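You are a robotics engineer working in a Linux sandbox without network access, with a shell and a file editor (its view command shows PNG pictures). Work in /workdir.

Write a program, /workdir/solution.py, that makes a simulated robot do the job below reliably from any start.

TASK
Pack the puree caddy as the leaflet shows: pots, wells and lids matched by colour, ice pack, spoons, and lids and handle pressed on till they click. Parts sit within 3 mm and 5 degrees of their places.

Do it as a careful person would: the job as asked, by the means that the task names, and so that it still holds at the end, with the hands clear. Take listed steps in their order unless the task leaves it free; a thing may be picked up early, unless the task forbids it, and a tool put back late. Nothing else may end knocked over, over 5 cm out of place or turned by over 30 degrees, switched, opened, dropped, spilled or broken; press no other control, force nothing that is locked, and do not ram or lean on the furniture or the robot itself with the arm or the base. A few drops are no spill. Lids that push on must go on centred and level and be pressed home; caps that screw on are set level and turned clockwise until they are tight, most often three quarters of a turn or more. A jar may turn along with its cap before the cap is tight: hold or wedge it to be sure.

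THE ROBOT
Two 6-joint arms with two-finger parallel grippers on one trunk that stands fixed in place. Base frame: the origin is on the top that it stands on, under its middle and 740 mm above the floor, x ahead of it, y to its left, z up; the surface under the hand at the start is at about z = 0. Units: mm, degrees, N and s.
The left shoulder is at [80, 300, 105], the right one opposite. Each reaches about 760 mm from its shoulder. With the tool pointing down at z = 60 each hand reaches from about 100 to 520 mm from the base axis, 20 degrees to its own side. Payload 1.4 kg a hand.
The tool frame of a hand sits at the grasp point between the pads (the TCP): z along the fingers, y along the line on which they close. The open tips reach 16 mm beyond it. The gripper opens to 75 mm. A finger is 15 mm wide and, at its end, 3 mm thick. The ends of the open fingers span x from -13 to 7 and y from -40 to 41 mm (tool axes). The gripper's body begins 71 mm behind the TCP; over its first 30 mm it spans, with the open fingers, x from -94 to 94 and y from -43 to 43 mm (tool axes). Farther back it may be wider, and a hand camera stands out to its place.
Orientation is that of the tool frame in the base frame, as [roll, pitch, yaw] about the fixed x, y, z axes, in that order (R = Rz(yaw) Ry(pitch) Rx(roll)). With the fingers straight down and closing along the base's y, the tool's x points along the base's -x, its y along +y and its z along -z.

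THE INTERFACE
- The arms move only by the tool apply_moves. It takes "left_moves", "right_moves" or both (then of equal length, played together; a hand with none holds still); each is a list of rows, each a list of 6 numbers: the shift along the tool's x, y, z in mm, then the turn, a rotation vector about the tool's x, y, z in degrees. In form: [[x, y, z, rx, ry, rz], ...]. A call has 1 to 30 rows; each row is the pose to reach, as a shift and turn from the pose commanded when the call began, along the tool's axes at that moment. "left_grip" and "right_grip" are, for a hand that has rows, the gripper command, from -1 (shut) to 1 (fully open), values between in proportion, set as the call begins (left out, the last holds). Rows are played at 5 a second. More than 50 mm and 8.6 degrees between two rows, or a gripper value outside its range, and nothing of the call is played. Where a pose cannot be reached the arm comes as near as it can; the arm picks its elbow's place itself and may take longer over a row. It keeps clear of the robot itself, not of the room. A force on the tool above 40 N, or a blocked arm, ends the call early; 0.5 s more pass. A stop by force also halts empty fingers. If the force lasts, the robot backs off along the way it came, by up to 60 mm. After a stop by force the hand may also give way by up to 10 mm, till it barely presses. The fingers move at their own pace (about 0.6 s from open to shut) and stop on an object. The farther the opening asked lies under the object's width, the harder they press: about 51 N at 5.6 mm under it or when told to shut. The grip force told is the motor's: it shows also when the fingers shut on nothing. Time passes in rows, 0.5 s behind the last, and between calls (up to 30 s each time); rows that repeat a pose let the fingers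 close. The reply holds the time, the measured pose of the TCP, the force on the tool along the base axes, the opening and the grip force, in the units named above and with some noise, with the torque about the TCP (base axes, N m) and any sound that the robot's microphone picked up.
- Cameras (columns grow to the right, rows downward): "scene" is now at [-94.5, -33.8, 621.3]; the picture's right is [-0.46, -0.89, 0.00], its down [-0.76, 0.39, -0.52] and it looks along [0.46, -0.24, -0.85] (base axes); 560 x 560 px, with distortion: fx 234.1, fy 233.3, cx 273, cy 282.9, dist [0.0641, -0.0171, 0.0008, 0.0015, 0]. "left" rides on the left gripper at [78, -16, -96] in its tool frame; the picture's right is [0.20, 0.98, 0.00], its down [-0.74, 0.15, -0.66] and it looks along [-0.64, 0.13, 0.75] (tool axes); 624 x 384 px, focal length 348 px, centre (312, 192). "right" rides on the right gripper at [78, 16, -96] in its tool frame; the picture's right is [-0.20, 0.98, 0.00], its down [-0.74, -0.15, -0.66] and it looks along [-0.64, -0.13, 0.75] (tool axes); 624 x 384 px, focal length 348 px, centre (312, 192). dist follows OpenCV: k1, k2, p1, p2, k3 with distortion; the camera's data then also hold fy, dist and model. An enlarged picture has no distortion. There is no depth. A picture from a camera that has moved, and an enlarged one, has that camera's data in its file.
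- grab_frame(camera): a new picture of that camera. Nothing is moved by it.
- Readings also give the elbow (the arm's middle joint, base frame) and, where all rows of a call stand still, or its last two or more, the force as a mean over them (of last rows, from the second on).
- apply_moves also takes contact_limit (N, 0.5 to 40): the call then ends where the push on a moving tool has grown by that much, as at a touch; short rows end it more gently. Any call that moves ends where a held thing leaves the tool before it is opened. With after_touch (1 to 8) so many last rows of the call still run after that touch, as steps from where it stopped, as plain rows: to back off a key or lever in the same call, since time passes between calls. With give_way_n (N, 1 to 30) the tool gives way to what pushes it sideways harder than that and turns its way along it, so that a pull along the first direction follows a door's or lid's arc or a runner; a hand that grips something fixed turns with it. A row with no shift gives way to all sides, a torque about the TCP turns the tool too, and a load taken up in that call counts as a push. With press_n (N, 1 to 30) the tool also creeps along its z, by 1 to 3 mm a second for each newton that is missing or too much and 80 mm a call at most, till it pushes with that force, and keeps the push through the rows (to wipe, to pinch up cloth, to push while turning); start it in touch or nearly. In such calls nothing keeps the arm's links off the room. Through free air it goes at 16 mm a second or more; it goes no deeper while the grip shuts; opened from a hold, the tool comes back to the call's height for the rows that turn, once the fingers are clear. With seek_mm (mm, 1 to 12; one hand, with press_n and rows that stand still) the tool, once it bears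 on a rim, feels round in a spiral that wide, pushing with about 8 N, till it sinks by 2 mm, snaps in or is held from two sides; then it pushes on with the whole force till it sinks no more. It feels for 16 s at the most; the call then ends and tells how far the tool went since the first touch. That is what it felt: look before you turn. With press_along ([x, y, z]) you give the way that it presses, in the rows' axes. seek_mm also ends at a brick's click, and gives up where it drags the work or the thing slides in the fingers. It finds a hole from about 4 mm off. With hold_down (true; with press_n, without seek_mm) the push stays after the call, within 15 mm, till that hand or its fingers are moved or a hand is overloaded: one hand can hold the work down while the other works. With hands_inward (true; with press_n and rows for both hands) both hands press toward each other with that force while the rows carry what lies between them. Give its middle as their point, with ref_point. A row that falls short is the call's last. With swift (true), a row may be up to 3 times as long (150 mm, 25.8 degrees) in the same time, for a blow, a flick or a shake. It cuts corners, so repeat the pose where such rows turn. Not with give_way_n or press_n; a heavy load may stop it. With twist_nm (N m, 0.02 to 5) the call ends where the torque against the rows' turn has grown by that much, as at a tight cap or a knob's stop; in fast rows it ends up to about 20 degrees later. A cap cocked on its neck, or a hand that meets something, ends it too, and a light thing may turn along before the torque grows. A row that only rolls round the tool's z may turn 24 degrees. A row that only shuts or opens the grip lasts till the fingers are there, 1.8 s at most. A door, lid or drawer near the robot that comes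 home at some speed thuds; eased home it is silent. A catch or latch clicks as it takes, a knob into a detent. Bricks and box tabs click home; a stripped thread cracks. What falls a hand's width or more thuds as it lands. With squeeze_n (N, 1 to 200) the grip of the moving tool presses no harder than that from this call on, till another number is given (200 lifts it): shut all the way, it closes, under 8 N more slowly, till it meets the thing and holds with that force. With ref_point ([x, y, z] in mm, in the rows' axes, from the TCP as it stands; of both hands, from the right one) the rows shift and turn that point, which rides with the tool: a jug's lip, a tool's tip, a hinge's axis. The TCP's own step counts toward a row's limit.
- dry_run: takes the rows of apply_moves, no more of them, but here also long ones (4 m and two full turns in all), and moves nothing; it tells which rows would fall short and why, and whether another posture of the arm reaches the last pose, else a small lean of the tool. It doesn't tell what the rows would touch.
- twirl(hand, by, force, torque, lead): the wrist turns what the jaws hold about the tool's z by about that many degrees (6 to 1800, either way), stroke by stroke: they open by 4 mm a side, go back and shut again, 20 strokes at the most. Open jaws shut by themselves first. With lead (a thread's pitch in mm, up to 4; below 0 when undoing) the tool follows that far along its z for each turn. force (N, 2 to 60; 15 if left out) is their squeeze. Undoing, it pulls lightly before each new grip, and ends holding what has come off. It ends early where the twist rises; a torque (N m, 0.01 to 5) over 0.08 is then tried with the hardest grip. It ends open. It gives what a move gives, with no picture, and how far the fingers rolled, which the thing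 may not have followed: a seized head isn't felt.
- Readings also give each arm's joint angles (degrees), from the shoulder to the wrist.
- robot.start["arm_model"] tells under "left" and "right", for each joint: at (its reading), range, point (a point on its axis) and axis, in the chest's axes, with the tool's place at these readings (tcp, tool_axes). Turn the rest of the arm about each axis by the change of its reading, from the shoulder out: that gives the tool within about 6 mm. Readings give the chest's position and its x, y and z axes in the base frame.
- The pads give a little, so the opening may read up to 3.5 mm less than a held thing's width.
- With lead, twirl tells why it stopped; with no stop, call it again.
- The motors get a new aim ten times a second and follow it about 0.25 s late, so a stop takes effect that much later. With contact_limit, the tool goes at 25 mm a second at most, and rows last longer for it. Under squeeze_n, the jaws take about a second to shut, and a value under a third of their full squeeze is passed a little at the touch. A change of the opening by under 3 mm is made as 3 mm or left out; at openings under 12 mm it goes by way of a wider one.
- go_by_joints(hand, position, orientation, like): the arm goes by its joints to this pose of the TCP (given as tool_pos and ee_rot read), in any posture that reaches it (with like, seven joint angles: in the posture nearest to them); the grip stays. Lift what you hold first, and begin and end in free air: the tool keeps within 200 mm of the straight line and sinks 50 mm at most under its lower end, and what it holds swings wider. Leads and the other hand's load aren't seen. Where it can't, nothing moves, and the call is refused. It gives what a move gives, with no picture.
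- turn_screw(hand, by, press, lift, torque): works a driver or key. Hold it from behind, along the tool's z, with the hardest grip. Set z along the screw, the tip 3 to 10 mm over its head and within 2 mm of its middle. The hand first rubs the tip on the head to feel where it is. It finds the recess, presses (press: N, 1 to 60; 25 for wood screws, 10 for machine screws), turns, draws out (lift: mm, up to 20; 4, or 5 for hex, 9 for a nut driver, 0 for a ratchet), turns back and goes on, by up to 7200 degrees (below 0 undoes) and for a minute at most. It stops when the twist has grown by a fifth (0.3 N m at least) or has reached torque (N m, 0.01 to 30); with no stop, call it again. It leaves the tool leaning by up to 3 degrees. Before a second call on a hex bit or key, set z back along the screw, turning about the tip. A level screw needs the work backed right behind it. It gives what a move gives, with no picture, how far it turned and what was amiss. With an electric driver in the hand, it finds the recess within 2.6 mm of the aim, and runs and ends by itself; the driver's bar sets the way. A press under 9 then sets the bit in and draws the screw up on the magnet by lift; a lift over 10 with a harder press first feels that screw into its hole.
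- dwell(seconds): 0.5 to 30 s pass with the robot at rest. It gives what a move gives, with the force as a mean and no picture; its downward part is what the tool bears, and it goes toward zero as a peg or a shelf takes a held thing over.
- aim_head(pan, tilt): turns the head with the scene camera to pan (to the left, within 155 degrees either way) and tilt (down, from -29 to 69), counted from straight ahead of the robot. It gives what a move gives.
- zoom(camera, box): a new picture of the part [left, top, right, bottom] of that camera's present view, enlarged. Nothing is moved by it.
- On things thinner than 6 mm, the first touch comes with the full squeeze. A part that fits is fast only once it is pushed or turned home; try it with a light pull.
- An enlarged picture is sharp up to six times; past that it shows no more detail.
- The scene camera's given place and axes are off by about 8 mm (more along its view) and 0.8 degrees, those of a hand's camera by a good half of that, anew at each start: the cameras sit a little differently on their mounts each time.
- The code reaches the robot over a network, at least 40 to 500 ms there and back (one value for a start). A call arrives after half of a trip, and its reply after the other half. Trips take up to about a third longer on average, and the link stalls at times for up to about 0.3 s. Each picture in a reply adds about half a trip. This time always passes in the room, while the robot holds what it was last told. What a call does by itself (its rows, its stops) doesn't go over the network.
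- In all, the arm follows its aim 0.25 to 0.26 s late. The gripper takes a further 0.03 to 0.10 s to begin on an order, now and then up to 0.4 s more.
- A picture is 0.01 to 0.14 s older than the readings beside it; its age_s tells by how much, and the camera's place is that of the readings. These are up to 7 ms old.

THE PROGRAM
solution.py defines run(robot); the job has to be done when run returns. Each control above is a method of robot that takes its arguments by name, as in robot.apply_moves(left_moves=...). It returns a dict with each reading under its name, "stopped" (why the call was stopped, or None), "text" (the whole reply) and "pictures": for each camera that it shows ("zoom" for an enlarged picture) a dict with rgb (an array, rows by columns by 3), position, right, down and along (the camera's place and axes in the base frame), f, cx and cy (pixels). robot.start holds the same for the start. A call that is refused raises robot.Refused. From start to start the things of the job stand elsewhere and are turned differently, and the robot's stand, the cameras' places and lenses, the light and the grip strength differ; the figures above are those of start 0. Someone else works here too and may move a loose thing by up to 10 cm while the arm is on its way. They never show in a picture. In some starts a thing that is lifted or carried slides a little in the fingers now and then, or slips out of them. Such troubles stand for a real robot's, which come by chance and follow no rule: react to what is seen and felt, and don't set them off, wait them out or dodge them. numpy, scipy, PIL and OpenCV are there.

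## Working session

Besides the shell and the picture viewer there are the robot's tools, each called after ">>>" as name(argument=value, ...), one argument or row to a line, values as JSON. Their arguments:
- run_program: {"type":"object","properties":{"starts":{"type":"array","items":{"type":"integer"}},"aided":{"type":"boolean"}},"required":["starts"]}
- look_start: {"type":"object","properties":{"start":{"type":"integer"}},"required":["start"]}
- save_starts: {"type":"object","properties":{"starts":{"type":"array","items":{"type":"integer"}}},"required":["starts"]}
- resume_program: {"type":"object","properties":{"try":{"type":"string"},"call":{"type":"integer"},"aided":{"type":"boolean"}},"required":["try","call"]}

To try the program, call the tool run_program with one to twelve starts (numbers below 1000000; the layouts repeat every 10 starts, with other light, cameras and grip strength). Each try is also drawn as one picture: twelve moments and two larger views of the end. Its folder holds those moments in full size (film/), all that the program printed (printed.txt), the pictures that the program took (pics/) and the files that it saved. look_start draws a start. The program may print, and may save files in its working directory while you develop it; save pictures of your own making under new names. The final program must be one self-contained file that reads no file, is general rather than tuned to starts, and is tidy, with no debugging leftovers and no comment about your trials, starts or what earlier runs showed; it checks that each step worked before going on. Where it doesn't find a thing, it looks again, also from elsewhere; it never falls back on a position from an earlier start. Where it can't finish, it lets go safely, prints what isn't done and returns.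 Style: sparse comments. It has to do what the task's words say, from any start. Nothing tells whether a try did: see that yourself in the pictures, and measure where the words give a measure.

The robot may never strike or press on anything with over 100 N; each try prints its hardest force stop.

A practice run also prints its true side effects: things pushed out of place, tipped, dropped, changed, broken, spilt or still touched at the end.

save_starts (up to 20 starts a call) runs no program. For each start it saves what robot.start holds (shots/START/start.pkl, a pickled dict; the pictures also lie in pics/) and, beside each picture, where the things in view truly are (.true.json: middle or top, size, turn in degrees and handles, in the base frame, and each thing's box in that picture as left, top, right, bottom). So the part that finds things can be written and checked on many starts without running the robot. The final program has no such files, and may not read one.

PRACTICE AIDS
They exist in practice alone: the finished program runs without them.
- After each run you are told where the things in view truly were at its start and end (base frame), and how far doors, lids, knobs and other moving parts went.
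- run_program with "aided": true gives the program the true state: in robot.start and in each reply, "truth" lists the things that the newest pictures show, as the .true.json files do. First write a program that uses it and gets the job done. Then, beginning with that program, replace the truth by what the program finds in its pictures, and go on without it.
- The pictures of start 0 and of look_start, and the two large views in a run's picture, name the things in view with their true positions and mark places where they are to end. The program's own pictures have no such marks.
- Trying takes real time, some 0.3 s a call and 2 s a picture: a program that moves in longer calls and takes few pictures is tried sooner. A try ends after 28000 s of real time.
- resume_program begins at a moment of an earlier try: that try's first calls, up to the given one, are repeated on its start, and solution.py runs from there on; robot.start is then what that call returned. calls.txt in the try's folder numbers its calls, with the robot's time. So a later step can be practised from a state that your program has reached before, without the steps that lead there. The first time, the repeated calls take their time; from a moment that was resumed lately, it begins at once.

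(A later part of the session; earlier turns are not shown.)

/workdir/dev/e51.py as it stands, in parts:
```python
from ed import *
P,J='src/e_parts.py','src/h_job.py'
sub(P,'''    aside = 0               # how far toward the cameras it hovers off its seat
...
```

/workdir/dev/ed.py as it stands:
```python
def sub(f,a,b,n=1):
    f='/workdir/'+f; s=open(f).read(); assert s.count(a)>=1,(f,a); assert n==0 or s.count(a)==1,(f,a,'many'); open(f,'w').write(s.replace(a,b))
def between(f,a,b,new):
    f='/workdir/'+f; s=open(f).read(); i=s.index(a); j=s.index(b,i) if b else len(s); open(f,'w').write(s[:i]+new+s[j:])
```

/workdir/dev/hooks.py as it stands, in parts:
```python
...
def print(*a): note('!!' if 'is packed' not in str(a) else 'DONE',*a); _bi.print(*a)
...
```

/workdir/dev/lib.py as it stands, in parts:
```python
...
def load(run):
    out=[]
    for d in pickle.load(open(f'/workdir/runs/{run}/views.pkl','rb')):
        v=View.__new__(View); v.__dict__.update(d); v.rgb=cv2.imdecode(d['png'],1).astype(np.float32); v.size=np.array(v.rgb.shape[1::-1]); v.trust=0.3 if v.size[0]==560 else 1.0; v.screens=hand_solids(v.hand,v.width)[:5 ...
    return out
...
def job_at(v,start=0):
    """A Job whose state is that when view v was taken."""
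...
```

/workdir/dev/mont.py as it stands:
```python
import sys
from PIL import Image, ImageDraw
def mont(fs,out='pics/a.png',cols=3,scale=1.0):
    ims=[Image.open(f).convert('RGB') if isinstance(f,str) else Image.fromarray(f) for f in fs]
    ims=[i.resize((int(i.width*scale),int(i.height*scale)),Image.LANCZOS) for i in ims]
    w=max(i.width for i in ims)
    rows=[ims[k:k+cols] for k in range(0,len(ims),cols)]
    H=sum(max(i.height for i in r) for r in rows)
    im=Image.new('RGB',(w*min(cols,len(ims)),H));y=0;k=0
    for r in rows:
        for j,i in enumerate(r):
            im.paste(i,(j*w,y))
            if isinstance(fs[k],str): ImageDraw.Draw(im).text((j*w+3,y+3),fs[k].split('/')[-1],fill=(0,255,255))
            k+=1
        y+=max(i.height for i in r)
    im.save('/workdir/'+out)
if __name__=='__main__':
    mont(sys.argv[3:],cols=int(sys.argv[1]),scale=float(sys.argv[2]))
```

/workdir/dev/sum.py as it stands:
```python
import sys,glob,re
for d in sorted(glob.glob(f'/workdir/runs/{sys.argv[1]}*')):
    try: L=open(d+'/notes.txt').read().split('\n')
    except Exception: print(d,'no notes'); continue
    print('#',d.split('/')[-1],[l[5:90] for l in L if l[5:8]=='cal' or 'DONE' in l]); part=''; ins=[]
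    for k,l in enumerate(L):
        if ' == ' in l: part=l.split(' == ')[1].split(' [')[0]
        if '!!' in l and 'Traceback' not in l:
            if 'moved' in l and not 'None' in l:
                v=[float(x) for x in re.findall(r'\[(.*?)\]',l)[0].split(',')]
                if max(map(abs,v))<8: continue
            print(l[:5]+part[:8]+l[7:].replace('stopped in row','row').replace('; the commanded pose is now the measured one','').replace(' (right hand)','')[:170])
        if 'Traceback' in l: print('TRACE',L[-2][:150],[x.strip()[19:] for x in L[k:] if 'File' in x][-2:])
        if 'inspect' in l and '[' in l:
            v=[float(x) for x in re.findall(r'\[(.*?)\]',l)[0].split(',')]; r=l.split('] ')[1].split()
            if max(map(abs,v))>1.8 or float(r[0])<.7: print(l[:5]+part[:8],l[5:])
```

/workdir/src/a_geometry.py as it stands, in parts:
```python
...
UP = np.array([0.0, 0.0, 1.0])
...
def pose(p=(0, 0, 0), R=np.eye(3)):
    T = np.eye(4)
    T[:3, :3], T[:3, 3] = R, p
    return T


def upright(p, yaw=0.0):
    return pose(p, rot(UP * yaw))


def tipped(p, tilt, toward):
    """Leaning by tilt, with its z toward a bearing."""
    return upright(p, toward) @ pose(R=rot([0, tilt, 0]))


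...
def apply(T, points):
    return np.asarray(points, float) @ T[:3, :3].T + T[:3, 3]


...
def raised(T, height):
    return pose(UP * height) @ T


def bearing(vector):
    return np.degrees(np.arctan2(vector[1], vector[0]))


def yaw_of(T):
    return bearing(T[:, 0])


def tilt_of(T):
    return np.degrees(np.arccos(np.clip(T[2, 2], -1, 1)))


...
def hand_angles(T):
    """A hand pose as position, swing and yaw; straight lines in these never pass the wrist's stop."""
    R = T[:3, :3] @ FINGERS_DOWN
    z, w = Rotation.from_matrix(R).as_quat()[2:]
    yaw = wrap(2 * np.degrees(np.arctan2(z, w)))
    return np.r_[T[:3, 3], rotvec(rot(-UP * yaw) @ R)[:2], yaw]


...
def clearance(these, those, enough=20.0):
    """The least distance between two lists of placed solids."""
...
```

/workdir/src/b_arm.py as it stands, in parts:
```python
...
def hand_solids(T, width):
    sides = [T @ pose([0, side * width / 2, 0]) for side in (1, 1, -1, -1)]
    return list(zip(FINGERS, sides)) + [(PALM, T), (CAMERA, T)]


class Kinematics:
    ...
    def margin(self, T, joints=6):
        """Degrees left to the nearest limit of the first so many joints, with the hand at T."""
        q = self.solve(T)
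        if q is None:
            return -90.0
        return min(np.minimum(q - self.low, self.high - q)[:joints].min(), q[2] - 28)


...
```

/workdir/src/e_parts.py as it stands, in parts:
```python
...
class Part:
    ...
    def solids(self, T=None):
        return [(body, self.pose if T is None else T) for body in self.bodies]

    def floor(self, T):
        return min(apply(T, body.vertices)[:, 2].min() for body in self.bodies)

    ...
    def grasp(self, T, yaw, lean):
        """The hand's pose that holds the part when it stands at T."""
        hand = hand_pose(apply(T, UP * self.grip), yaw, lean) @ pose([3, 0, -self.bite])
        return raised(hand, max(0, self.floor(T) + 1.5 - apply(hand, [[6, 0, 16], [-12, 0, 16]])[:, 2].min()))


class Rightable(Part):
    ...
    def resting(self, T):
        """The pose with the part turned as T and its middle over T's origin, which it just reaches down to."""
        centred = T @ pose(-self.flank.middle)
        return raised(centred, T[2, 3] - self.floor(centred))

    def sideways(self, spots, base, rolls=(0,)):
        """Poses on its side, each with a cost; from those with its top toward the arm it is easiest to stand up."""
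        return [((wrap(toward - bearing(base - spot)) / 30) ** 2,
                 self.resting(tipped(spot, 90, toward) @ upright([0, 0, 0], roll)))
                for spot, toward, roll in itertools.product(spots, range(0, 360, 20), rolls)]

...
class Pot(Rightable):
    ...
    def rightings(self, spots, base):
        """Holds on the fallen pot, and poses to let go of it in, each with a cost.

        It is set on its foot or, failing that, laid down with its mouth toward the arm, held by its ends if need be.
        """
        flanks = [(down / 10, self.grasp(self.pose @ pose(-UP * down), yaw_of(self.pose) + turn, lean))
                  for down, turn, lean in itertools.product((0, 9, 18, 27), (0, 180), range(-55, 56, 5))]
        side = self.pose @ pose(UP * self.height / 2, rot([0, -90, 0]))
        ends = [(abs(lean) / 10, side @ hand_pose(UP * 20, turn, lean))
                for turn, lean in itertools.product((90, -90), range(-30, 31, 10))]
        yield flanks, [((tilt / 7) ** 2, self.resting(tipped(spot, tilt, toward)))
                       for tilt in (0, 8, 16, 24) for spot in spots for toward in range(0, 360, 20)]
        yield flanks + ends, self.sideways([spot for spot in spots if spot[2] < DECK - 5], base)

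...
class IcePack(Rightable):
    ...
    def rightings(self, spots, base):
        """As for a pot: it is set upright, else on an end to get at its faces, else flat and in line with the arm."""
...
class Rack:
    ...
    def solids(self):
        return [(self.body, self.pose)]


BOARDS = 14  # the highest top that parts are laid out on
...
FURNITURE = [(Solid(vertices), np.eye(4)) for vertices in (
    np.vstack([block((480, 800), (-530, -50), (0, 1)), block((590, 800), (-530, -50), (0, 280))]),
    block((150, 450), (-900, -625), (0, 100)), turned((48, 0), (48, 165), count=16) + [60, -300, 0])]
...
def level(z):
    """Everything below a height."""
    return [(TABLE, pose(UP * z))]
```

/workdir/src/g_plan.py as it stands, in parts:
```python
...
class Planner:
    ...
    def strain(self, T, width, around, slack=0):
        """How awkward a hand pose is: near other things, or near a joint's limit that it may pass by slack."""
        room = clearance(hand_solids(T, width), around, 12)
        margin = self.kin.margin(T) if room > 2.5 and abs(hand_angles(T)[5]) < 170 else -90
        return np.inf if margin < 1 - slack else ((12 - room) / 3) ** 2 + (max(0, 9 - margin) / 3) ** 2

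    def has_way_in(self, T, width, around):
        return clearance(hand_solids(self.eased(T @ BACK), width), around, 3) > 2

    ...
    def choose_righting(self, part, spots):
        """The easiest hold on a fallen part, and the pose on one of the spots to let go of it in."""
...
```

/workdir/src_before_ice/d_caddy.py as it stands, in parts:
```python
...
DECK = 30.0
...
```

```bash
cd /workdir && cat src/f_sight.py
```

```text
# ---------------------------------------------------------------- what stands where

class Sight:
    """The cameras, and where they have shown the caddy and the parts to be."""

    def __init__(self, robot, arm):
        self.robot, self.arm, self.kin = robot, arm, arm.kin
        self.scene = robot.start["pictures"]["scene"]
        self.lens = View(robot.start["pictures"]["right"], inv(arm.read))
        self.scene_fix = self.drift = np.eye(4)
        self.scene_white = self.hand_white = np.ones(3)
        self.caddy = self.look = self.carried = self.held = None
        self.parts, self.rack = [], Rack()

    def hand_view(self, part=None):
        """The hand camera's picture, enlarged round a part if one is given."""
        if part is None:
            picture = self.robot.grab_frame(camera="right")["pictures"]["right"]
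        else:
            points = apply(part.pose, np.vstack([body.vertices for body in part.bodies]))
            uv, size = self.lens.project(points, self.arm.pose @ self.lens.T @ self.kin.mount()), self.lens.size
            low, high = np.clip([uv.min(0) - 30, uv.max(0) + 30], 0, size)
            half = size / 2 * np.clip(((high - low) / size).max(), 0.35, 1)
            middle = np.clip((low + high) / 2, half, size - half)
            box = [int(v) for v in np.r_[middle - half, middle + half]]
            picture = self.robot.zoom(camera="right", box=box)["pictures"]["zoom"]
        view = View(picture, self.kin.error(self.arm.q), self.kin.mount())
        view.white, view.screens = self.hand_white, hand_solids(self.arm.pose, self.arm.width)[:5]
        return view

    def scene_view(self, centre, radius):
        """An enlarged picture of what lies within radius of a point."""
        wide = View(self.scene, self.scene_fix)
        half = np.clip(wide.f * radius / norm(centre - wide.T[:3, 3]), 47, 270)
        middle = np.clip(wide.project(centre), half, wide.size - half)
        box = [int(v) for v in np.r_[middle - half, middle + half]]
        view = View(self.robot.zoom(camera="scene", box=box)["pictures"]["zoom"], self.scene_fix)
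        view.white, view.screens, view.trust = self.scene_white, self.arm.solids(), 0.3
        return view

    def close_views(self, part):
        return [self.hand_view(part), self.scene_view(apply(part.pose, part.look.middle), 120)]

    def solids(self, *apart):
        """The caddy, the rack and the parts whose places are known, but for these."""
        solids = [(CADDY, self.caddy)]
        for thing in self.parts + [self.rack]:
            if thing.pose is not None and thing not in apart:
                solids += thing.solids()
        return solids

    def screens(self, part, T):
        """What may hide a part that stands at T."""
        return self.solids(part) + level(T[2, 3] + part.sunk - 2.5)

    def turn_head(self, by):
        """Turns the head from where it was first aimed."""
        pan, tilt = self.robot.start["head pan, tilt"]
        self.robot.aim_head(pan=pan + by, tilt=tilt)
        self.scene = self.robot.grab_frame(camera="scene")["pictures"]["scene"]

    def find_caddy(self):
        """Looks for the caddy all over the arm's reach, and lists the parts for the colours of its wells."""
        ahead = upright([290, -240, DECK], -90)
        caddy = match_caddy(self.scene_view(ahead[:3, 3], 400), ahead, 220, 40)
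        scene = self.scene_view(caddy[:3, 3], 170)
        caddy = match_caddy(scene, caddy, 16, 4)
        scene.white = self.scene_white = deck_colour(scene, caddy)
        colours = ring_colours(scene, caddy)
        self.look = caddy_look(colours)
        in_scene, share, _ = fit_outline([scene], self.look, caddy, [10, 10, 15, 2, 2, 3])
        if share > 0.6:
            self.caddy, self.scene_fix, self.parts = caddy, caddy @ inv(in_scene), list_parts(colours)
        return share > 0.6

    def sighting(self):
        """The joints, the hand camera's given pose, the caddy's pose as it sees it and its white; or None."""
        view = self.hand_view()
        seen = match_caddy(view, self.caddy, 30, 6)
        view.white = deck_colour(view, seen)
        for reach in (6, 3):
            seen, share, length = fit_outline([view], self.look, seen, [10, 10, 10, 4, 4, 4], reach=reach)
        return (self.arm.q, view.given, inv(view.T) @ seen, view.white) if share > 0.6 and length > 300 else None

    def calibrate(self, sightings):
        """Fits the errors of the arm and of both cameras to sightings of the caddy."""
        caddy = self.kin.fit([sighting[:3] for sighting in sightings], inv(self.drift) @ self.caddy)
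        shift = caddy @ inv(self.caddy)
        self.caddy, self.scene_fix, self.drift = caddy, shift @ self.scene_fix, shift @ self.drift
        self.hand_white = np.median([sighting[3] for sighting in sightings], axis=0)
        for thing in self.parts + [self.rack]:
            if thing.pose is not None:
                thing.pose = shift @ thing.pose

    def track_caddy(self):
        """Measures the caddy anew with the head camera, and returns the view. What is packed goes with it."""
        scene = self.scene_view(apply(self.caddy, UP * 20), 170)
        screens = self.solids()[1:]
        T, share, _ = fit_outline([scene], self.look, self.caddy, [2, 2, 0, 0, 0, 1], screens=screens)
        if share < 0.7:
            wide = self.scene_view(self.caddy[:3, 3], 280)
            guess = match_caddy(wide, self.caddy, 130, 40)
            moved = fit_outline([wide], self.look, guess, [6, 6, 0, 0, 0, 3], screens=screens)
            if moved[1] > share:
                scene, (T, share, _) = wide, moved
        if share < 0.45:
            raise Trouble("the caddy was not found")
        for part in self.parts:
            if part.packed:
                part.pose = T @ inv(self.caddy) @ part.pose
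        self.caddy = T
        return scene

    def caddy_views(self):
        """Both cameras' views of the caddy, made to agree on where it is."""
        hand, scene = self.hand_view(), self.track_caddy()
        spread = [0.7] * 3 + [0.35] * 3
        seen, share, _ = fit_outline([hand], self.look, self.caddy, spread, hand.T, 4, self.solids()[1:])
        if share > 0.6:
            hand.T = self.caddy @ inv(seen) @ hand.T
        return [hand, scene]

    def may_stand(self, T):
        """Whether a pose is beside the caddy, on it, or in one of its seats."""
        p = apply(inv(self.caddy), T[:3, 3])
        seated = any(norm(p - part.seat[:3, 3]) < 10 for part in self.parts)
        return abs(p[0]) > 118 or abs(p[1]) > 85 or p[2] > -6 or seated

    def candidates(self, part, views, near, reach, least=0.68):
        """Poses within reach of a guess at which a standing part shows, each with how well it does."""
        guesses = [near]
        if reach:
            turns = [nudge(near, np.r_[0, 0, 0, 0, 0, turn]) for turn in part.turns]
            screens = self.screens(part, near)
            guesses = [view.slid(T, part.look.middle, z) for view in views
                       for T in match_outline(view, part.look, turns, reach, screens, 4) for z in part.floors]
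        others = [other.pose[:3, 3] for other in self.parts if other is not part and other.pose is not None]
        found, spread = [], [6, 6, 0.7, 0, 0, 4 if len(part.turns) > 1 else 0]
        for guess in guesses:
            screens = self.screens(part, guess)
            if reach and filled(views, part.look, guess, screens) < 0.25:
                continue
            T, share, length = fit_outline(views, part.look, guess, spread, screens=screens)
            mistaken = not isinstance(part, IcePack) and any(norm(T[:3, 3] - p) < 40 for p in others)
            if share > least and length > 50 and not mistaken and self.may_stand(T):
                likely = abs(T[2, 3] - part.foot) < 2.5 or norm(gap(T, self.caddy @ part.seat)[:3]) < 3
                found.append((share ** 2 * np.sqrt(length) * (1.15 if likely else 1), T))
        return found

    def find(self, part, views, near, reach=0, least=0.68):
        """Looks for a standing part within reach of a guess, and keeps its pose if it is there."""
        found = self.candidates(part, views, near, reach, least)
        if found:
            before, part.pose = part.pose, max(found, key=lambda item: item[0])[1]
            if isinstance(part, Pot):
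                part.votes *= before is not None and norm(gap(before, part.pose)) < 7
                part.read_label(views, self.solids(part))
            if isinstance(part, Handle) and (self.rack.pose is None or norm(gap(self.rack.pose, part.pose)) < 10):
                self.rack.pose = part.pose
            if isinstance(part, Spoon) and self.rack.pose is not None:
                part.pose = upright(part.pose[:3, 3], yaw_of(self.rack.pose))
        return bool(found)

    def survey(self, by_hand=True):
        """Looks all over the table for the parts whose places are not known."""
        places = np.array([[320, y, 30] for y in (20, -240, -490)])
        views = [(self.scene_view(place, 220), place) for place in places]
        if by_hand:
            hand = self.hand_view()
            views.append((hand, hand.on_plane(hand.size * [0.5, 0.3], 30)))
        found = []
        for part, (view, place) in itertools.product(self.parts, views):
            if part.pose is None:
                near = upright([place[0], place[1], part.foot], yaw_of(self.caddy))
                found += [(score, part, view, T) for score, T in self.candidates(part, [view], near, 170)]
        for _, part, view, T in sorted(found, key=lambda item: -item[0]):
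            if part.pose is None:
                self.find(part, [view], T, least=0.6)

    def fit_fallen(self, part, views, guesses, rise):
        """Poses of a part that may lie anyhow, fitted from guesses whose height is good to rise; each with a score."""
        screens, flank = self.solids(part), part.flank
        others = [other.pose[:2, 3] for other in self.parts if other is not part and other.pose is not None]
        for guess in guesses:
            pivot = pose(apply(guess, flank.middle))
            T, share, length = fit_outline(views, flank, guess, [8, 8, rise, 15, 15, 15], pivot, screens=screens)
            middle = apply(T, flank.middle)
            mistaken = part.round and any(norm(middle[:2] - p) < 40 for p in others)
            if share > 0.35 and not mistaken and self.may_stand(pose(middle)):
                yield share * length * filled(views, flank, T, screens), T

    def spot_fallen(self, part):
        """The head camera's three best guesses at where a fallen part lies, each with its view."""
        found, middle = [], part.flank.middle
        for x, y in itertools.product((170, 370), (50, -150, -350)):
            view = self.scene_view(np.array([x, y, 35]), 190)
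            for z in (30, 60):
                guesses = match_outline(view, part.flank, part.lying((x, y, z)), 125, self.solids(part), 4)
                found += [(score, view, T) for score, T in self.fit_fallen(part, [view], guesses, 4)]
        best = []
        for _, view, T in sorted(found, key=lambda item: -item[0]):
            if all(norm(apply(T, middle) - apply(other, middle)) > 45 for _, other in best):
                best.append((view, T))
        return best[:3]

    def measure_fallen(self, part, views):
        """The pose of a fallen part that the first view has shown; None if the others do not bear it out."""
        middle = pose(apply(part.pose, part.flank.middle))
        guesses = [T for z in range(14, 99, 14) for T in part.lying(views[0].slid(middle, [0, 0, 0], z)[:3, 3])]
        score, T = max(self.fit_fallen(part, views, guesses, 8), key=lambda item: item[0], default=(0, None))
        return part.way_up(views, T, self.solids(part)) if score > 30 else None

    def find_again(self, part, views):
        """Looks for a standing part where it was, then nearby."""
        return (self.find(part, views, part.pose, least=part.proof)
                or any(self.find(part, [view], part.pose) for view in views)
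                or self.find(part, views, part.pose, 120))

    def check_neighbours(self, part, views):
        """Looks again at the loose parts round a part; tells whether they stand as they did."""
        same = True
        for other in self.parts:
            before = other.pose
            if other is part or other.packed or before is None or norm(before[:3, 3] - part.pose[:3, 3]) > 250:
                continue
            screens = self.screens(other, before)
            if sum(len(edge_points(view, other.look, before, 1, screens)[0]) for view in views) > 45:
                self.find_again(other, views)
                same &= norm(gap(before, other.pose)) < 6
        return same

    def check_round(self, part):
        """Looks again at a part and its neighbours; tells whether all stand as they did."""
        before, views = part.pose, [self.hand_view(), self.scene_view(part.pose[:3, 3], 200)]
        if not self.find_again(part, views):
            part.pose = None
            return False
        return self.check_neighbours(part, views) and norm(gap(before, part.pose)) < 6

    def measure_held(self, views):
        """Measures how the carried part sits in the fingers; tells whether it shows."""
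        part, hand = self.carried, self.arm.pose
        spread = [3, 1.2, 3, 1, 4, 0 if part.round else 1]
        screens = self.solids(part)

        def fit(x, z, pitch, reach=4):
            guess = hand @ pose([x, 0, z], rot([0, pitch, 0])) @ self.held
            return fit_outline(views, part.look, guess, spread, hand, reach, screens)

        T, share, length = max(fit(0, 0, 0, 2), fit(0, 0, 0), key=lambda found: found[1])
        if share < 0.8 or norm(gap(T, hand @ self.held)) > 2.5:
            slides = itertools.product((0, -6, 6), (0, 6, 12, -6), (0, -7, 7, -14, 14, -22, 22))
            fits = [fit(*slide) for slide in slides] + [(T, share, length)]
            T, share, length = max(fits, key=lambda found: found[1] * found[2])
        if share < 0.55 or length < 50:
            return False
        part.pose = T
        if isinstance(part, Pot):
            part.read_label(views, screens)
        self.held = inv(hand) @ part.pose
        return True
```

```bash
cd /workdir && cat dev/drop2.py && cat dev/build.sh && cd dev && PYTHONPATH=. python3 - <<'P'
from ed import *
import os
os.chdir('/workdir')
sub('src/e_parts.py','''        flanks = [(down / 10, self.grasp(self.pose @ pose(-UP * down), yaw_of(self.pose) + turn, lean))
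                  for down, turn, lean in itertools.product((0, 9, 18, 27), (0, 180), range(-55, 56, 5))]
''','''        turns = range(0, 360, 45 if tilt_of(self.pose) > 170 else 180)
        flanks = [(down / 10, self.grasp(self.pose @ pose(-UP * down), yaw_of(self.pose) + turn, lean))
                  for down, turn, lean in itertools.product((0, 9, 18, 27), turns, range(-55, 56, 5))]
''')
P
cd /workdir && grep -n "turns = range(0, 360, 45" src/e_parts.py; cat dev/main.py | head -120
```

```text
import random
_wrap(Sight,'spot_fallen',lambda s,r,p:note('!! spot',*[np.r_[apply(T,p.flank.middle),tilt_of(T)].round() for v,T in r]))
_wrap(Sight,'measure_fallen',lambda s,r,p,v:note('!! fallen',len(v),None if r is None else np.r_[apply(r,p.flank.middle),tilt_of(r),bearing(r[:,2])]))
_wrap(Planner,'choose_righting',lambda s,r,p,v:note('!! righting',hand_angles(r[0]),r[1][:3,3],tilt_of(r[1]),hand_angles(r[1]@inv(p.pose)@r[0])))
_put=Job.put; _dropped=set()
def put(job,part,twist):
    S,arm=job.sight,job.arm
    if isinstance(part,Pot) and part not in _dropped:
        _dropped.add(part)
        st=job.robot.start
        rng=random.Random(int(abs(st['right_tool_pos'][0])*1000+st['pictures']['scene']['f']*100)+len(_dropped))
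        a,b=job.origin[:3,3],job.seat(part,twist)[:3,3]
        for k in range(30):
            p=a+(b-a)*rng.uniform(0.15,1.0)
            yaw=bearing(p-arm.kin.base)+rng.uniform(-100,100); l=rng.choice((50,-50,40,-40,25,-25,0))
            T=hand_pose((p[0],p[1],110),yaw,l)
            try:
                if S.carried and arm.kin.margin(T)>2 and clearance(job.plan.moving(T,50),S.solids(part)+FURNITURE)>5 and not job.plan.travel(T): break
            except Trouble: pass
        job.check(); note('!! DROP',hand_angles(arm.pose))
        arm.grip(75,squeeze_n=200); S.carried=part.pose=None
        raise Trouble('dropped for the test')
    return _put(job,part,twist)
Job.put=put
def run(robot):
    job=Job(robot)
    try:
        job.prepare()
        for part in job.sight.parts[:4]:
            try: job.pack(part)
            except Trouble as e: note('!! FAILED',e); break
        note('DONE')
    except Exception: note('!!',_tb.format_exc())
    dump()
#!/bin/bash
cd /workdir; cat src/[a-y]_*.py dev/hooks.py "$@" > solution.py; python3 -m py_compile solution.py
115:        turns = range(0, 360, 45 if tilt_of(self.pose) > 170 else 180)
_run=run
def run(robot):
    try: _run(robot)
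    except Exception: note('!!',_tb.format_exc())
    dump()
```

```bash
cd /workdir && dev/build.sh dev/drop2.py
```

```text
(no output)
```

>>> run_program(
  starts=[9],
)

```text
start 9: the program ran to its end; ended at 1472 s after 822 calls; force stops 0; side effects: none; picture: runs/053_start9/film.png
truly, at the start (base frame, mm): puree caddy middle [281.0, -231.0, 15.0], turned -87.0 degrees; carrot puree pot middle [332.0, 70.0, 39.0], turned -115.0 degrees; pea puree pot middle [247.0, -26.0, 39.0], turned -95.0 degrees; plum puree pot middle [332.0, -26.0, 39.0], turned -75.0 degrees; banana puree pot middle [247.0, 70.0, 39.0], turned -55.0 degrees; ice pack middle [432.0, 22.0, 35.0], turned -90.0 degrees; feeding spoon middle [382.0, -442.0, 71.0], turned -87.0 degrees; feeding spoon middle [386.0, -522.0, 71.0], turned -87.0 degrees; orange pot lid middle [232.0, -538.0, 15.0], turned -87.0 degrees; green pot lid middle [312.0, -438.0, 15.0], turned -87.0 degrees; purple pot lid middle [227.0, -442.0, 15.0], turned -87.0 degrees; yellow pot lid middle [317.0, -533.0, 15.0], turned -87.0 degrees; caddy handle middle [426.0, -479.0, 70.0], turned -87.0 degrees; right caddy parts board middle [314.0, -485.0, 17.0], turned -87.0 degrees; small laundry bin middle [305.0, -735.0, 38.0], turned -90.0 degrees; orange t-shirt middle [317.0, -742.0, 33.0], its own corners (two of the hem, then the upper outer ends) [[262.0, -773.0, 6.0], [273.0, -707.0, 6.0], [298.0, -658.0, 8.0], [345.0, -766.0, 5.0]], the middle of its top edge [317.0, -680.0, 31.0], 21% lying open
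truly, at the end (base frame, mm): puree caddy middle [281.0, -232.0, 15.0], turned -87.0 degrees; carrot puree pot middle [328.0, -186.0, 31.0], turned -88.0 degrees; pea puree pot middle [332.0, -271.0, 31.0], turned -89.0 degrees; plum puree pot middle [228.0, -193.0, 31.0], turned -87.0 degrees; banana puree pot middle [232.0, -277.0, 31.0], turned -86.0 degrees; ice pack middle [432.0, 22.0, 35.0], turned -90.0 degrees; feeding spoon middle [382.0, -442.0, 71.0], turned -87.0 degrees; orange pot lid middle [232.0, -538.0, 15.0], turned -87.0 degrees; green pot lid middle [312.0, -438.0, 15.0], turned -87.0 degrees; purple pot lid middle [227.0, -442.0, 15.0], turned -87.0 degrees; yellow pot lid middle [317.0, -533.0, 15.0], turned -87.0 degrees; right caddy parts board middle [314.0, -485.0, 17.0], turned -87.0 degrees; left caddy parts board middle [332.0, 22.0, 7.0], turned -90.0 degrees; puree caddy leaflet middle [601.0, -250.0, 133.0], turned -95.0 degrees
Trying again: dropped for the test.
Trying again: there is no room to stand the carrot pot up.
Trying again: there is no room to stand the carrot pot up.
Trying again: there is no room to stand the carrot pot up.
Trying again: there is no room to stand the carrot pot up.
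Trying again: dropped for the test.
Trying again: the pea pot slipped out of the fingers.
Trying again: dropped for the test.
Trying again: dropped for the test.
```

```bash
cd /workdir && python3 dev/sum.py 053 | grep -v measure_held | cut -c1-200; cat dev/lib.py
```

```text
# 053_start9 ['cal [272.2,-230.1,30.] -87.77 16 [-12.7,7.]', 'DONE']
 108 carrot p DROP [319.2,-171.5,111.3,0.6,-24.2,85.]
 110 carrot p Trying again: dropped for the test.
 156 carrot p spot [382.,-117.,60.,17.] [417.,-123.,30.,43.] [299.,-178.,60.,41.]
 176 carrot p fallen 4 [410.,-123.,27.5,176.6,24.5]
 195 carrot p fallen 4 [410.3,-122.1,27.5,179.2,125.]
 195 carrot p Trying again: there is no room to stand the carrot pot up.
 230 carrot p fallen 4 [410.3,-122.7,27.4,178.8,77.8]
 230 carrot p Trying again: there is no room to stand the carrot pot up.
 264 carrot p fallen 4 [410.4,-122.3,27.1,178.1,94.3]
 264 carrot p Trying again: there is no room to stand the carrot pot up.
 299 carrot p fallen 4 [410.4,-122.4,26.9,177.7,61.8]
 299 carrot p Trying again: there is no room to stand the carrot pot up.
 332 carrot p fallen 4 [410.6,-121.7,26.6,179.3,-85.5]
 332 carrot p righting [410.7,-123.,47.6,0.,45.,-85.5] [303.7,69.9,37.3] 90.00 [305.8,69.9,38.9,-0.,-44.3,0.]
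 405 carrot p fallen 4 [329.2,65.1,38.9,90.2,-0.1]
 405 carrot p righting [331.3,65.1,58.9,0.2,-10.,89.9] [338.2,89.8,37.3] 90.00 [325.7,68.2,57.3,-0.,-10.,-30.]
 466 carrot p fallen 4 [317.7,75.6,38.7,89.2,-120.2]
 466 carrot p righting [319.8,79.2,41.8,0.,-25.,59.8] [277.3,-308.8,40.2] 24.00 [276.5,-313.5,58.7,-0.,40.2,80.]
 632 pea pot DROP [262.5,-85.8,109.1,-0.,-24.5,133.6]
 634 pea pot Trying again: dropped for the test.
 677 pea pot spot [237.,-88.,29.,32.] [274.,-405.,60.,43.] [302.,-258.,60.,46.]
 697 pea pot fallen 4 [234.7,-88.1,31.9,34.4,-91.7]
 716 pea pot fallen 4 [234.2,-88.4,33.2,35.9,-91.8]
 716 pea pot righting [233.7,-104.5,49.7,0.,-40.,88.2] [326.7,69.9,12.3] 0.00 [329.9,68.8,58.1,0.,-4.1,160.]
 825 pea pot STOP row 5: the held thing left the tool [300.6,14.1,147.8] [0.2,-0.7,-0.3] 3.60
 827 pea pot Trying again: the pea pot slipped out of the fingers.
 830 pea pot SHORT move [' row 2 (row 2: joint 4 at its end (1 is at the shoulder); short by 8.0 mm and 0.0 degrees)'] [300.6,14.1,162.1,-1.6,0.3,157.6]
 841 pea pot spot [323.,51.,30.,5.] [274.,-406.,59.,43.] [301.,-257.,60.,44.]
 863 pea pot fallen 4 [316.8,50.1,36.9,1.4,107.7]
 989 plum pot DROP [245.6,-146.7,107.4,-0.3,-49.,-1.2]
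 991 plum pot Trying again: dropped for the test.
1031 plum pot spot [241.,-157.,59.,88.] [494.,-53.,60.,87.] [464.,-401.,29.,88.]
1050 plum pot fallen 4 [244.8,-157.7,54.1,90.2,-164.5]
1067 plum pot fallen 4 [244.6,-158.,54.8,89.8,-164.9]
1067 plum pot body [221.7,-164.2,55.8,0.,-50.,15.1]
1067 plum pot body [221.8,-164.1,56.3,-0.,-45.,15.1]
1067 plum pot righting [221.9,-164.1,56.8,0.,-40.,15.1] [275.8,-318.2,30.] 0.00 [275.4,-320.,76.5,-0.,49.8,-100.]
1238 banana p DROP [220.9,-270.2,107.5,-0.8,-48.8,-37.1]
1240 banana p Trying again: dropped for the test.
1244 banana p SHORT move [' row 4 (row 4: joint 4 at its end (1 is at the shoulder); short by 9.0 mm and 0.0 degrees)'] [197.1,-247.4,129.7,-0.6,-49.2,-36.9]
1291 banana p spot [211.,-268.,59.,48.] [257.,-346.,30.,49.] [322.,-342.,30.,91.]
1310 banana p fallen 4 [219.5,-274.4,43.,53.,-176.5]
1328 banana p fallen 4 [219.6,-273.8,43.9,52.6,-174.8]
1328 banana p righting [203.2,-275.3,60.3,-0.,10.,5.2] [244.4,65.8,19.6] 16.00 [239.6,74.2,64.7,0.,46.6,-60.]
1382 banana p SHORT steer [] [240.1,74.3,61.6,0.3,47.7,-59.4]
1390 banana p SHORT move [] [259.9,43.9,86.9,-1.1,41.1,-62.4]
1470 banana p   inspect [-0.4,-1.2,-0.3,-0.2,0.4,2.] 0.97 170.00
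import sys,glob,pickle,json
sys.path.insert(0,'/workdir/dev')
from mont import mont
exec(''.join(open(f).read() for f in sorted(glob.glob('/workdir/src/[a-y]_*.py'))))
np.set_printoptions(precision=2,suppress=True,linewidth=170)
def load(run):
    out=[]
    for d in pickle.load(open(f'/workdir/runs/{run}/views.pkl','rb')):
        v=View.__new__(View); v.__dict__.update(d); v.rgb=cv2.imdecode(d['png'],1).astype(np.float32); v.size=np.array(v.rgb.shape[1::-1]); v.trust=0.3 if v.size[0]==560 else 1.0; v.screens=hand_solids(v.hand,v.width)[:5] if hasattr(v,'hand') and v.size[0]!=560 else []; out.append(v)
    return out
def u8(v,gain=1): return np.clip(v.rgb*gain,0,255).astype(np.uint8)
def draw(im,uv,col=(0,255,255),s=1):
    for p in np.asarray(uv).reshape(-1,2):
        if np.isfinite(p).all() and abs(p).max()<5000: cv2.circle(im,tuple(((p*s-.5)*16).astype(int).tolist()),14,col,-1,cv2.LINE_AA,4)
    return im

def true_pose(v,n):
    t=v.tr[n]; return v.W@upright(t['centre'][:2]+[t['foot_top_z'][0]],t['yaw'])
def overlay(v,look,T,screens=(),reach=1.5,gain=1.5,im=None):
    im=u8(v,gain) if im is None else im
    p,n,px,sc=edge_points(v,look,T,reach,list(screens))
    draw(im,v.project(apply(T,p)),(0,255,255)); draw(im,px,(255,0,255)); return im
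def start_of(s): return pickle.load(open(f'/workdir/shots/{s}/start.pkl','rb'))
class FakeRobot:
    def __init__(s,start=0): s.start=start_of(start%10)
def make_parts(cols=('orange','green','purple','yellow')):
    pots=[Pot(PUREES[c],w) for c,w in zip(cols,WELLS)]
    return pots+[Lid(c,p) for c,p in zip(cols,pots)]+[IcePack(),Spoon('far spoon',52),Spoon('near spoon',-52),Handle()]
def job_at(v,start=0):
    """A Job whose state is that when view v was taken."""
    j=Job(FakeRobot(start)); s=j.sight; s.parts=make_parts(); s.caddy=v.caddy; s.rack.pose=v.rack; j.arm.kin.values=getattr(v,'kin',j.arm.kin.values); s.colours=('orange','green','purple','yellow'); s.look=caddy_look(s.colours)
    for p in s.parts:
        p.pose=v.poses.get(p.name)
        if p.name==v.carried: s.carried=p; s.held=v.held
    j.arm.q=v.q; j.arm.read=inv(j.arm.kin.error(v.q))@v.hand; j.arm.width=v.width
    if v.size[0]==560: v.screens=j.arm.solids()
    j.P={p.name:p for p in s.parts}
    return j
def index(vs): print(' '.join(f"{i}:{v.tag[:6]}{'S' if v.size[0]==560 else ''}@{int(v.t)}" for i,v in enumerate(vs)))
def ideal_job(s,dx=0,dy=0,dyaw=0):
    """A Job with everything at its true place in layout s."""
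    j=Job(FakeRobot(s)); S=j.sight; th=[]
    for f in glob.glob(f'/workdir/shots/{s}/pics/*.true.json'): th+=json.load(open(f))['things']
    def get(n): 
        out=[]
        for t in th:
            if t['name']==n and t['centre'] not in [o['centre'] for o in out]: out.append(t)
        return [upright(t['centre'][:2]+[t['foot_top_z'][0]],t['yaw']) for t in sorted(out,key=lambda t:t['centre'][1])]
    S.caddy=nudge(raised(get('puree caddy')[0],30),np.r_[dx,dy,0,0,0,dyaw]); S.parts=make_parts(); j.P={p.name:p for p in S.parts}
    for p in S.parts:
        n=p.name.replace(' pot',' puree pot').replace(' lid',' pot lid').replace('handle','caddy handle')
        p.pose=get('feeding spoon')[p.name=='near spoon'] if 'spoon' in n else get(n)[0]
    S.rack.pose=j.P['handle'].pose
    return j
```

```bash
cd /workdir && cat > dev/t_up.py <<'P'
from lib import *
import time
vs=load('053_start9')
for t0,tl,tw,mid in ((195,179.2,125,(410.3,-122.1,27.5)),(332,179.3,-85.5,(410.6,-121.7,26.6))):
    v=[v for v in vs if v.t<=t0+0.5][-1]
    j=job_at(v,9); p=j.P['carrot pot']; S=j.sight
    p.pose=tipped(np.array(mid),tl,tw)@pose(-p.flank.middle)
    j.arm.meets_body=lambda T:False
    print('t',v.t,'ground',p.ground,'floor',p.floor(p.pose))
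    around=S.solids(p)+FURNITURE
    spots=[np.array([332,70,14.])]+list(apply(S.caddy,[[-88,0,0],[88,0,0]]))
    def cost(T,floor,held):
        if T[2,2]>-0.4: return 'steep'
        if clearance(hand_solids(T,0)[4:],level(BOARDS)+p.solids(held),5)<4: return 'palm'
        room=clearance(hand_solids(T,p.width+14),around,12); r2=clearance(hand_solids(T,p.width+14),level(floor),12)
        if room<=2.5: return 'room'
        if r2<=2.5: return 'floor'
        if abs(hand_angles(T)[5])>=170: return 'yaw'
        if j.arm.kin.margin(T)<1: return 'joint'
        if j.plan.strain(raised(T,30),p.width,around,6)==np.inf: return 'raised'
        if not j.plan.has_way_in(T,75,around): return 'wayin'
        return 'ok'
    from collections import Counter
    holds,rests=list(p.rightings(spots,j.arm.kin.base))[1]
    r=[(cost(h,min(BOARDS,p.ground),p.pose),hand_angles(h)) for e,h in holds]
    print(Counter(a for a,b in r))
    print([b.round().tolist() for a,b in r if a=='ok'][:40])
    t=time.time()
    try: h,T=j.plan.choose_righting(p,spots); print(hand_angles(h),T[:3,3],tilt_of(T),hand_angles(T@inv(p.pose)@h))
    except Trouble as e: print(e)
    print(time.time()-t)
P
cd dev && PYTHONPATH=. python3 t_up.py
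```

```text
Traceback (most recent call last):
  File "/workdir/dev/t_up.py", line 1, in <module>
    from lib import *
  File "/workdir/dev/lib.py", line 4, in <module>
    exec(''.join(open(f).read() for f in sorted(glob.glob('/workdir/src/[a-y]_*.py'))))
    ~~~~^^^^^^^^^^^^^^^^^^^^^^^^^^^^^^^^^^^^^^^^^^^^^^^^^^^^^^^^^^^^^^^^^^^^^^^^^^^^^^^
  File "<string>", line 10, in <module>
ModuleNotFoundError: No module named 'cv2'
```

```bash
cd /workdir/dev && python3 - <<'P'
from ed import *
import os
os.chdir('/workdir')
sub('src/e_parts.py','''self.sideways([spot for spot in spots if spot[2] < DECK - 5], base)''','''self.sideways([spot for spot in spots if spot[2] < DECK - 5], base, turns)''')
sub('src/e_parts.py','''    def sideways(self, spots, base, rolls=(0,)):''','''    def sideways(self, spots, base, rolls):''')
sub('src/e_parts.py','''        turns = range(0, 360, 45 if tilt_of(self.pose) > 170 else 180)
''','''        turns = range(0, 360, 45 if tilt_of(self.pose) > 170 else 180)  # on its head it can be tipped any way
''')
P
cat > t_up2.py <<'P'
from lib import *
import time
vs=load('053_start9')
for t0,tl,tw,mid in ((195,179.2,125,(410.3,-122.1,27.5)),(230,178.8,77.8,(410.3,-122.7,27.4)),(264,178.1,94.3,(410.4,-122.3,27.1)),(299,177.7,61.8,(410.4,-122.4,26.9)),(332,179.3,-85.5,(410.6,-121.7,26.6)),(405,90.2,-0.1,(329.2,65.1,38.9)),(466,89.2,-120.2,(317.7,75.6,38.7))):
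    v=[v for v in vs if v.t<=t0+0.5][-1]
    j=job_at(v,9); p=j.P['carrot pot']; S=j.sight
    p.pose=tipped(np.array(mid),tl,tw)@pose(-p.flank.middle)
    j.arm.meets_body=lambda T:False
    spots=[np.array([324,70,14.])]+list(apply(S.caddy,[[-88,0,0],[88,0,0]]))
    t=time.time()
    try: h,T=j.plan.choose_righting(p,spots); print(t0,hand_angles(h),T[:3,3],tilt_of(T),bearing(T[:,2]).round(),hand_angles(T@inv(p.pose)@h),end=' ')
    except Trouble as e: print(t0,e,end=' ')
    print(round(time.time()-t))
P
python3 t_up2.py
```

```text
195 there is no room to stand the carrot pot up 14
230 there is no room to stand the carrot pot up 14
264 [ 410.53 -124.01   47.57    0.     45.    -85.7 ] [301.  70.  39.] 90.0 0.0 [303.48  70.    40.03  -0.   -46.9    0.  ] 15
299 there is no room to stand the carrot pot up 14
332 [ 410.66 -122.5    47.76    0.     40.    -85.5 ] [301.  70.  39.] 90.0 0.0 [302.85  70.    40.06  -0.   -49.3    0.  ] 14
405 [331.27  65.1   58.89   0.2  -10.    89.88] [335.5   89.92  39.  ] 90.0 -120.0 [323.    68.27  59.     0.   -10.   -30.  ] 2
466 [319.8   79.2   41.84  -0.   -25.    59.8 ] [ 277.29 -308.8    40.17] 24.000000000000036 -100.0 [ 276.47 -313.48   58.71   -0.     40.2    80.  ] 1
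```

```bash
cd /workdir/dev && cat > t_up3.py <<'P'
from lib import *
vs=load('053_start9')
v=[v for v in vs if v.t<=195.5][-1]
j=job_at(v,9); p=j.P['carrot pot']; S=j.sight
p.pose=tipped(np.array((410.3,-122.1,27.5)),179.5,0)@pose(-p.flank.middle)
around=S.solids(p)+FURNITURE
def cost(T,floor,held):
    if T[2,2]>-0.4: return 's'
    if clearance(hand_solids(T,0)[4:],level(BOARDS)+p.solids(held),5)<4: return 'p'
    room=clearance(hand_solids(T,p.width+14),around,12); r2=clearance(hand_solids(T,p.width+14),level(floor),12)
    if room<=2.5: return 'r'
    if r2<=2.5: return 'f'
    if abs(hand_angles(T)[5])>=170: return 'y'
    if j.arm.kin.margin(T)<1: return 'j'
    if j.plan.strain(raised(T,30),p.width,around,6)==np.inf: return 'u'
    if not j.plan.has_way_in(T,75,around): return 'w'
    return '.'
for yaw in range(-165,181,15):
    print(f'{yaw:5d}',*[''.join(cost(p.grasp(p.pose@pose(-UP*d),yaw,l),0,p.pose) for l in range(-55,56,5)) for d in (0,9,18,27)])
print('rest')
for spot in ((324,70,14),(247,70,14)):
  for tow in range(-180,180,20):
    T=p.resting(tipped(np.array(spot),90,tow))
    print(f'{tow:5d}',*[''.join(cost(p.grasp(T@pose(-UP*d),tow+turn,l),12,T) for l in range(-60,61,5)) for d in (18,) for turn in (0,180)])
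P
python3 t_up3.py
```

```text
 -165 ppppprrrrrfrrrrrrrrrppp pppprrrrjjjjrrrrrrrrppp ppprrrjjjjjjrrrrrrrrrpp pprrrjjjjjjjrrrrrrrrrrp
 -150 ppppprrrrrrrrrrrrrrrppp pppprrrrrrrjrrrrrrrrppp ppprrrrrjjjjrrrrrrrrrpp pprrrjjjjjjjjrrrrrrrrrp
 -135 ppppprrrrrrrrrrrrrrrppp pppprrrrrrrrjrrrrrrrppp ppprrrrrjjjjjjrrrrrrrpp pprrrjjjjjjjjjrrrrrrrrp
 -120 ppppprrrrrrrrfffffffppp pppprrrrrrrjjjjjjjjjppp ppprrrrrjjjjjjjjjjjjjpp pprrrjjjjjjjjjjjjjjjjjp
 -105 ppppprrrrrrrffffffffppp pppprrrrrrjjjjjjjjjjppp ppprrrr..jjjjjjjjjjjjpp pprrr....jjjjjjjjjjjjjp
  -90 ppppprrrfffffffrrrrrppp pppprrr.........rrrrppp ppprrr..........jrrrrpp pprr............jjrrrrp
  -75 ppppprrfffffffffrrrrppp pppprr............r.ppp ppprr...............jpp pprr................jjp
  -60 ppppprrrrrrrfffrrrrrppp pppprrrrrrr.....rrrrppp ppprrrrrrr.......rrrrpp pprrrrrrr.........rrrrp
  -45 ppppprrrrrrrrffrrrrrppp pppprrrrrrrr....rrrrppp ppprrrrrrrrr.....rrrrpp pprrrrrrrrr.......rrrrp
  -30 ppppprrrrrrrrffrrrrrppp pppprrrrrrrrr...rrrrppp ppprrrrrrrrr.....rrrrpp pprrrrrrrrrr......rrrrp
  -15 ppppprrrrrrrrfffffffppp pppprrrrrrrr.......wppp ppprrrrrrrrr........wpp pprrrrrrrrr..........wp
    0 ppppprrrrrrfffffffrrppp pppprrrrrrr........rppp ppprrrrrrr..........rpp pprrrrrrr............rp
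   15 ppppprrrrrrrrfffffrrppp pppprrrrrrrr.......rppp ppprrrrrrrrr........rpp pprrrrrrrrr..........rp
   30 ppppprrrrrrrrfffffrrppp pppprrrrrrrrr......rppp ppprrrrrrrrr........rpp pprrrrrrrrrr.........rp
   45 ppppprrrrrrrrfffffrrppp pppprrrrrrrr.......rppp ppprrrrrrrrr........rpp pprrrrrrrrr..........rp
   60 ppppprrrrrrrffffffrrppp pppprrrrrrrr.......rppp ppprrrrrrrr.........rpp pprrrrrrrr...........rp
   75 ppppprrrrrffffffffrrppp pppprrrrr..........rppp ppprrrrr............rpp pprrrrrj.............rp
   90 ppppprrrrrffffffffffppp pppprrrrr...........ppp ppprrrrr.............pp pprrrrr...............p
  105 ppppprrrrrrrffffffffppp pppprrrrrrrr........ppp ppprrrrrrrr..........pp pprrrrrrrr............p
  120 ppppprrrrrrrrfffffffppp pppprrrrrrrr........ppp ppprrrrrrrr.........jpp pprrrrrrrr..........jjp
  135 ppppprrrrrrrrffrrrrrppp pppprrrrrrrr...jrrrrppp ppprrrrr.......jrrrrrpp pprrrrr........jjrrrrrp
  150 ppppprrrrrrrrrrrrrrrppp pppprrrrrrrjjjrrrrrrppp ppprrrrrrjjjjjrrrrrrrpp pprrrrrrjjjjjjrrrrrrrrp
  165 ppppprrrrrrrrrrrrrrrppp pppprrrrrrrjrrrrrrrrppp ppprrrrrrrjjjrrrrrrrrpp pprrrrrrrjjjjrrrrrrrrrp
  180 ppppprrrrrrfrrrrrrrrppp pppprrrrryyyrrrrrrrrppp ppprrrryyyyyrrrrrrrrrpp pprrryyyyyyyyrrrrrrrrrp
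rest
 -180 ppprrrrryyyyyyyyyyyyyyppp ppprrrrrrrjj..........ppp
 -160 ppprrrrrrrrrrjjjjjjjjjppp ppprrrrrrrrju........wppp
 -140 ppprrrrrrrrrrrrjjjjjjjppp ppprrrrrrrrju......rrrppp
 -120 ppprrrrrrrrrrjjjjjjjjjppp pppfjjjjjjjju......rrrppp
 -100 ppprrrrrrrrjjjjjjjjjjjppp pppfjjjjjjjju.......rrppp
  -80 ppprrrrrrrrjjjjjjjjjjjppp pppfjjjjjjjj........rrppp
  -60 ppprrrrrrrrrr...jjjrrrppp ppprrrrrrrrrrrr.......ppp
  -40 ppprrrrrrrrrr......wjrppp ppprrrrrrrrrrrr...rrrrppp
  -20 ppprrrrrrrr...........ppp ppprrrrrrrrrr....jjrrrppp
    0 ppprrrrrrrjj..........ppp ppprrrrryyyyyyyyyyyyyyppp
   20 ppprrrrrrrrju........wppp ppprrrrrrrrrrjjjjjjjjjppp
   40 ppprrrrrrrrju......rrrppp ppprrrrrrrrrrrrjjjjjjjppp
   60 pppfjjjjjjjju......rrrppp ppprrrrrrrrrrjjjjjjjjjppp
   80 pppfjjjjjjjju.......rrppp ppprrrrrrrrjjjjjjjjjjjppp
  100 pppfjjjjjjjj........rrppp ppprrrrrrrrjjjjjjjjjjjppp
  120 ppprrrrrrrrrrrr.......ppp ppprrrrrrrrrr...jjjrrrppp
  140 ppprrrrrrrrrrrr...rrrrppp ppprrrrrrrrrr......wjrppp
  160 ppprrrrrrrrrr....jjrrrppp ppprrrrrrrr...........ppp
 -180 pppfyyyyyyyyyyyyyyyyyyppp pppfjjjjjuuuuuuuuuuuuuppp
 -160 ppprrrrrrrrrrrrrrrrrrrppp ppprrrrrrrrrrrrrrrrrrrppp
 -140 ppprrrrrrrrrrrrrrrrrrrppp ppprrrrrrrrrrrrrrrrrrrppp
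 -120 ppprrrrrrrrrrrrrrrrrrrppp ppprrrrrrrrrrrrrrrrrrrppp
 -100 ppprrrrrrrrrrrrrrrrrrrppp ppprrrrrrrrrrrrrrrrrrrppp
  -80 ppprrrrrrrrrrrrrrrrrrrppp ppprrrrrrrrrrrrrrrrrrrppp
  -60 ppprrrrrrrrrrrrrrrrrrrppp ppprrrrrrrrrrrrrrrrrrrppp
  -40 ppprrrrrrrruuuuuuuuujjppp pppfjjuuuuuuuuuuuurrrrppp
  -20 ppprrrrrrrruuuuuuuuuuuppp pppfuuuuuuuuuuuuuuuujjppp
    0 pppfjjjjjuuuuuuuuuuuuuppp pppfyyyyyyyyyyyyyyyyyyppp
   20 ppprrrrrrrrrrrrrrrrrrrppp ppprrrrrrrrrrrrrrrrrrrppp
   40 ppprrrrrrrrrrrrrrrrrrrppp ppprrrrrrrrrrrrrrrrrrrppp
   60 ppprrrrrrrrrrrrrrrrrrrppp ppprrrrrrrrrrrrrrrrrrrppp
   80 ppprrrrrrrrrrrrrrrrrrrppp ppprrrrrrrrrrrrrrrrrrrppp
  100 ppprrrrrrrrrrrrrrrrrrrppp ppprrrrrrrrrrrrrrrrrrrppp
  120 ppprrrrrrrrrrrrrrrrrrrppp ppprrrrrrrrrrrrrrrrrrrppp
  140 pppfjjuuuuuuuuuuuurrrrppp ppprrrrrrrruuuuuuuuujjppp
  160 pppfuuuuuuuuuuuuuuuujjppp ppprrrrrrrruuuuuuuuuuuppp
```

```bash
cd /workdir/dev && python3 - <<'P'
from ed import *
import os
os.chdir('/workdir')
sub('src/e_parts.py','''    def sideways(self, spots, base, rolls):''','''    def sideways(self, spots, base, rolls, tilt=90):''')
sub('src/e_parts.py','''self.resting(tipped(spot, 90, toward) @ upright([0, 0, 0], roll)))''','''self.resting(tipped(spot, tilt, toward) @ upright([0, 0, 0], roll)))''')
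sub('src/e_parts.py','''        yield flanks + ends, self.sideways([spot for spot in spots if spot[2] < DECK - 5], base, turns)
''','''        for tilt in (90, 115):
            yield flanks + ends, self.sideways([spot for spot in spots if spot[2] < DECK - 5], base, turns, tilt)
''')
P
python3 t_up2.py
```

```text
195 [ 410.56 -121.11   47.79    0.     20.   -100.  ] [304.41  77.13  57.79] 115.0 -20.0 [306.21  76.36  55.53   0.26 -45.57 -19.59] 28
230 [ 409.86 -124.74   37.22   -0.     10.     77.8 ] [334.42  51.95  57.79] 115.0 120.0 [328.87  61.57  50.53   0.   -53.8  120.  ] 26
264 [ 410.53 -124.01   47.57    0.     45.    -85.7 ] [301.  70.  39.] 90.0 0.0 [303.48  70.    40.03  -0.   -46.9    0.  ] 14
299 [ 409.94 -120.86   36.96   -0.     15.    -73.2 ] [304.41  77.13  57.79] 115.0 -20.0 [314.82  73.64  50.59  -0.77 -51.63 -21.16] 24
332 [ 410.66 -122.5    47.76    0.     40.    -85.5 ] [301.  70.  39.] 90.0 0.0 [302.85  70.    40.06  -0.   -49.3    0.  ] 14
405 [331.27  65.1   58.89   0.2  -10.    89.88] [335.5   89.92  39.  ] 90.0 -120.0 [323.    68.27  59.     0.   -10.   -30.  ] 2
466 [319.8   79.2   41.84  -0.   -25.    59.8 ] [ 277.29 -308.8    40.17] 24.000000000000036 -100.0 [ 276.47 -313.48   58.71   -0.     40.2    80.  ] 1
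```

```bash
cd /workdir && awk 'length>120' src/*.py; dev/build.sh dev/drop2.py
```

```text
(no output)
```

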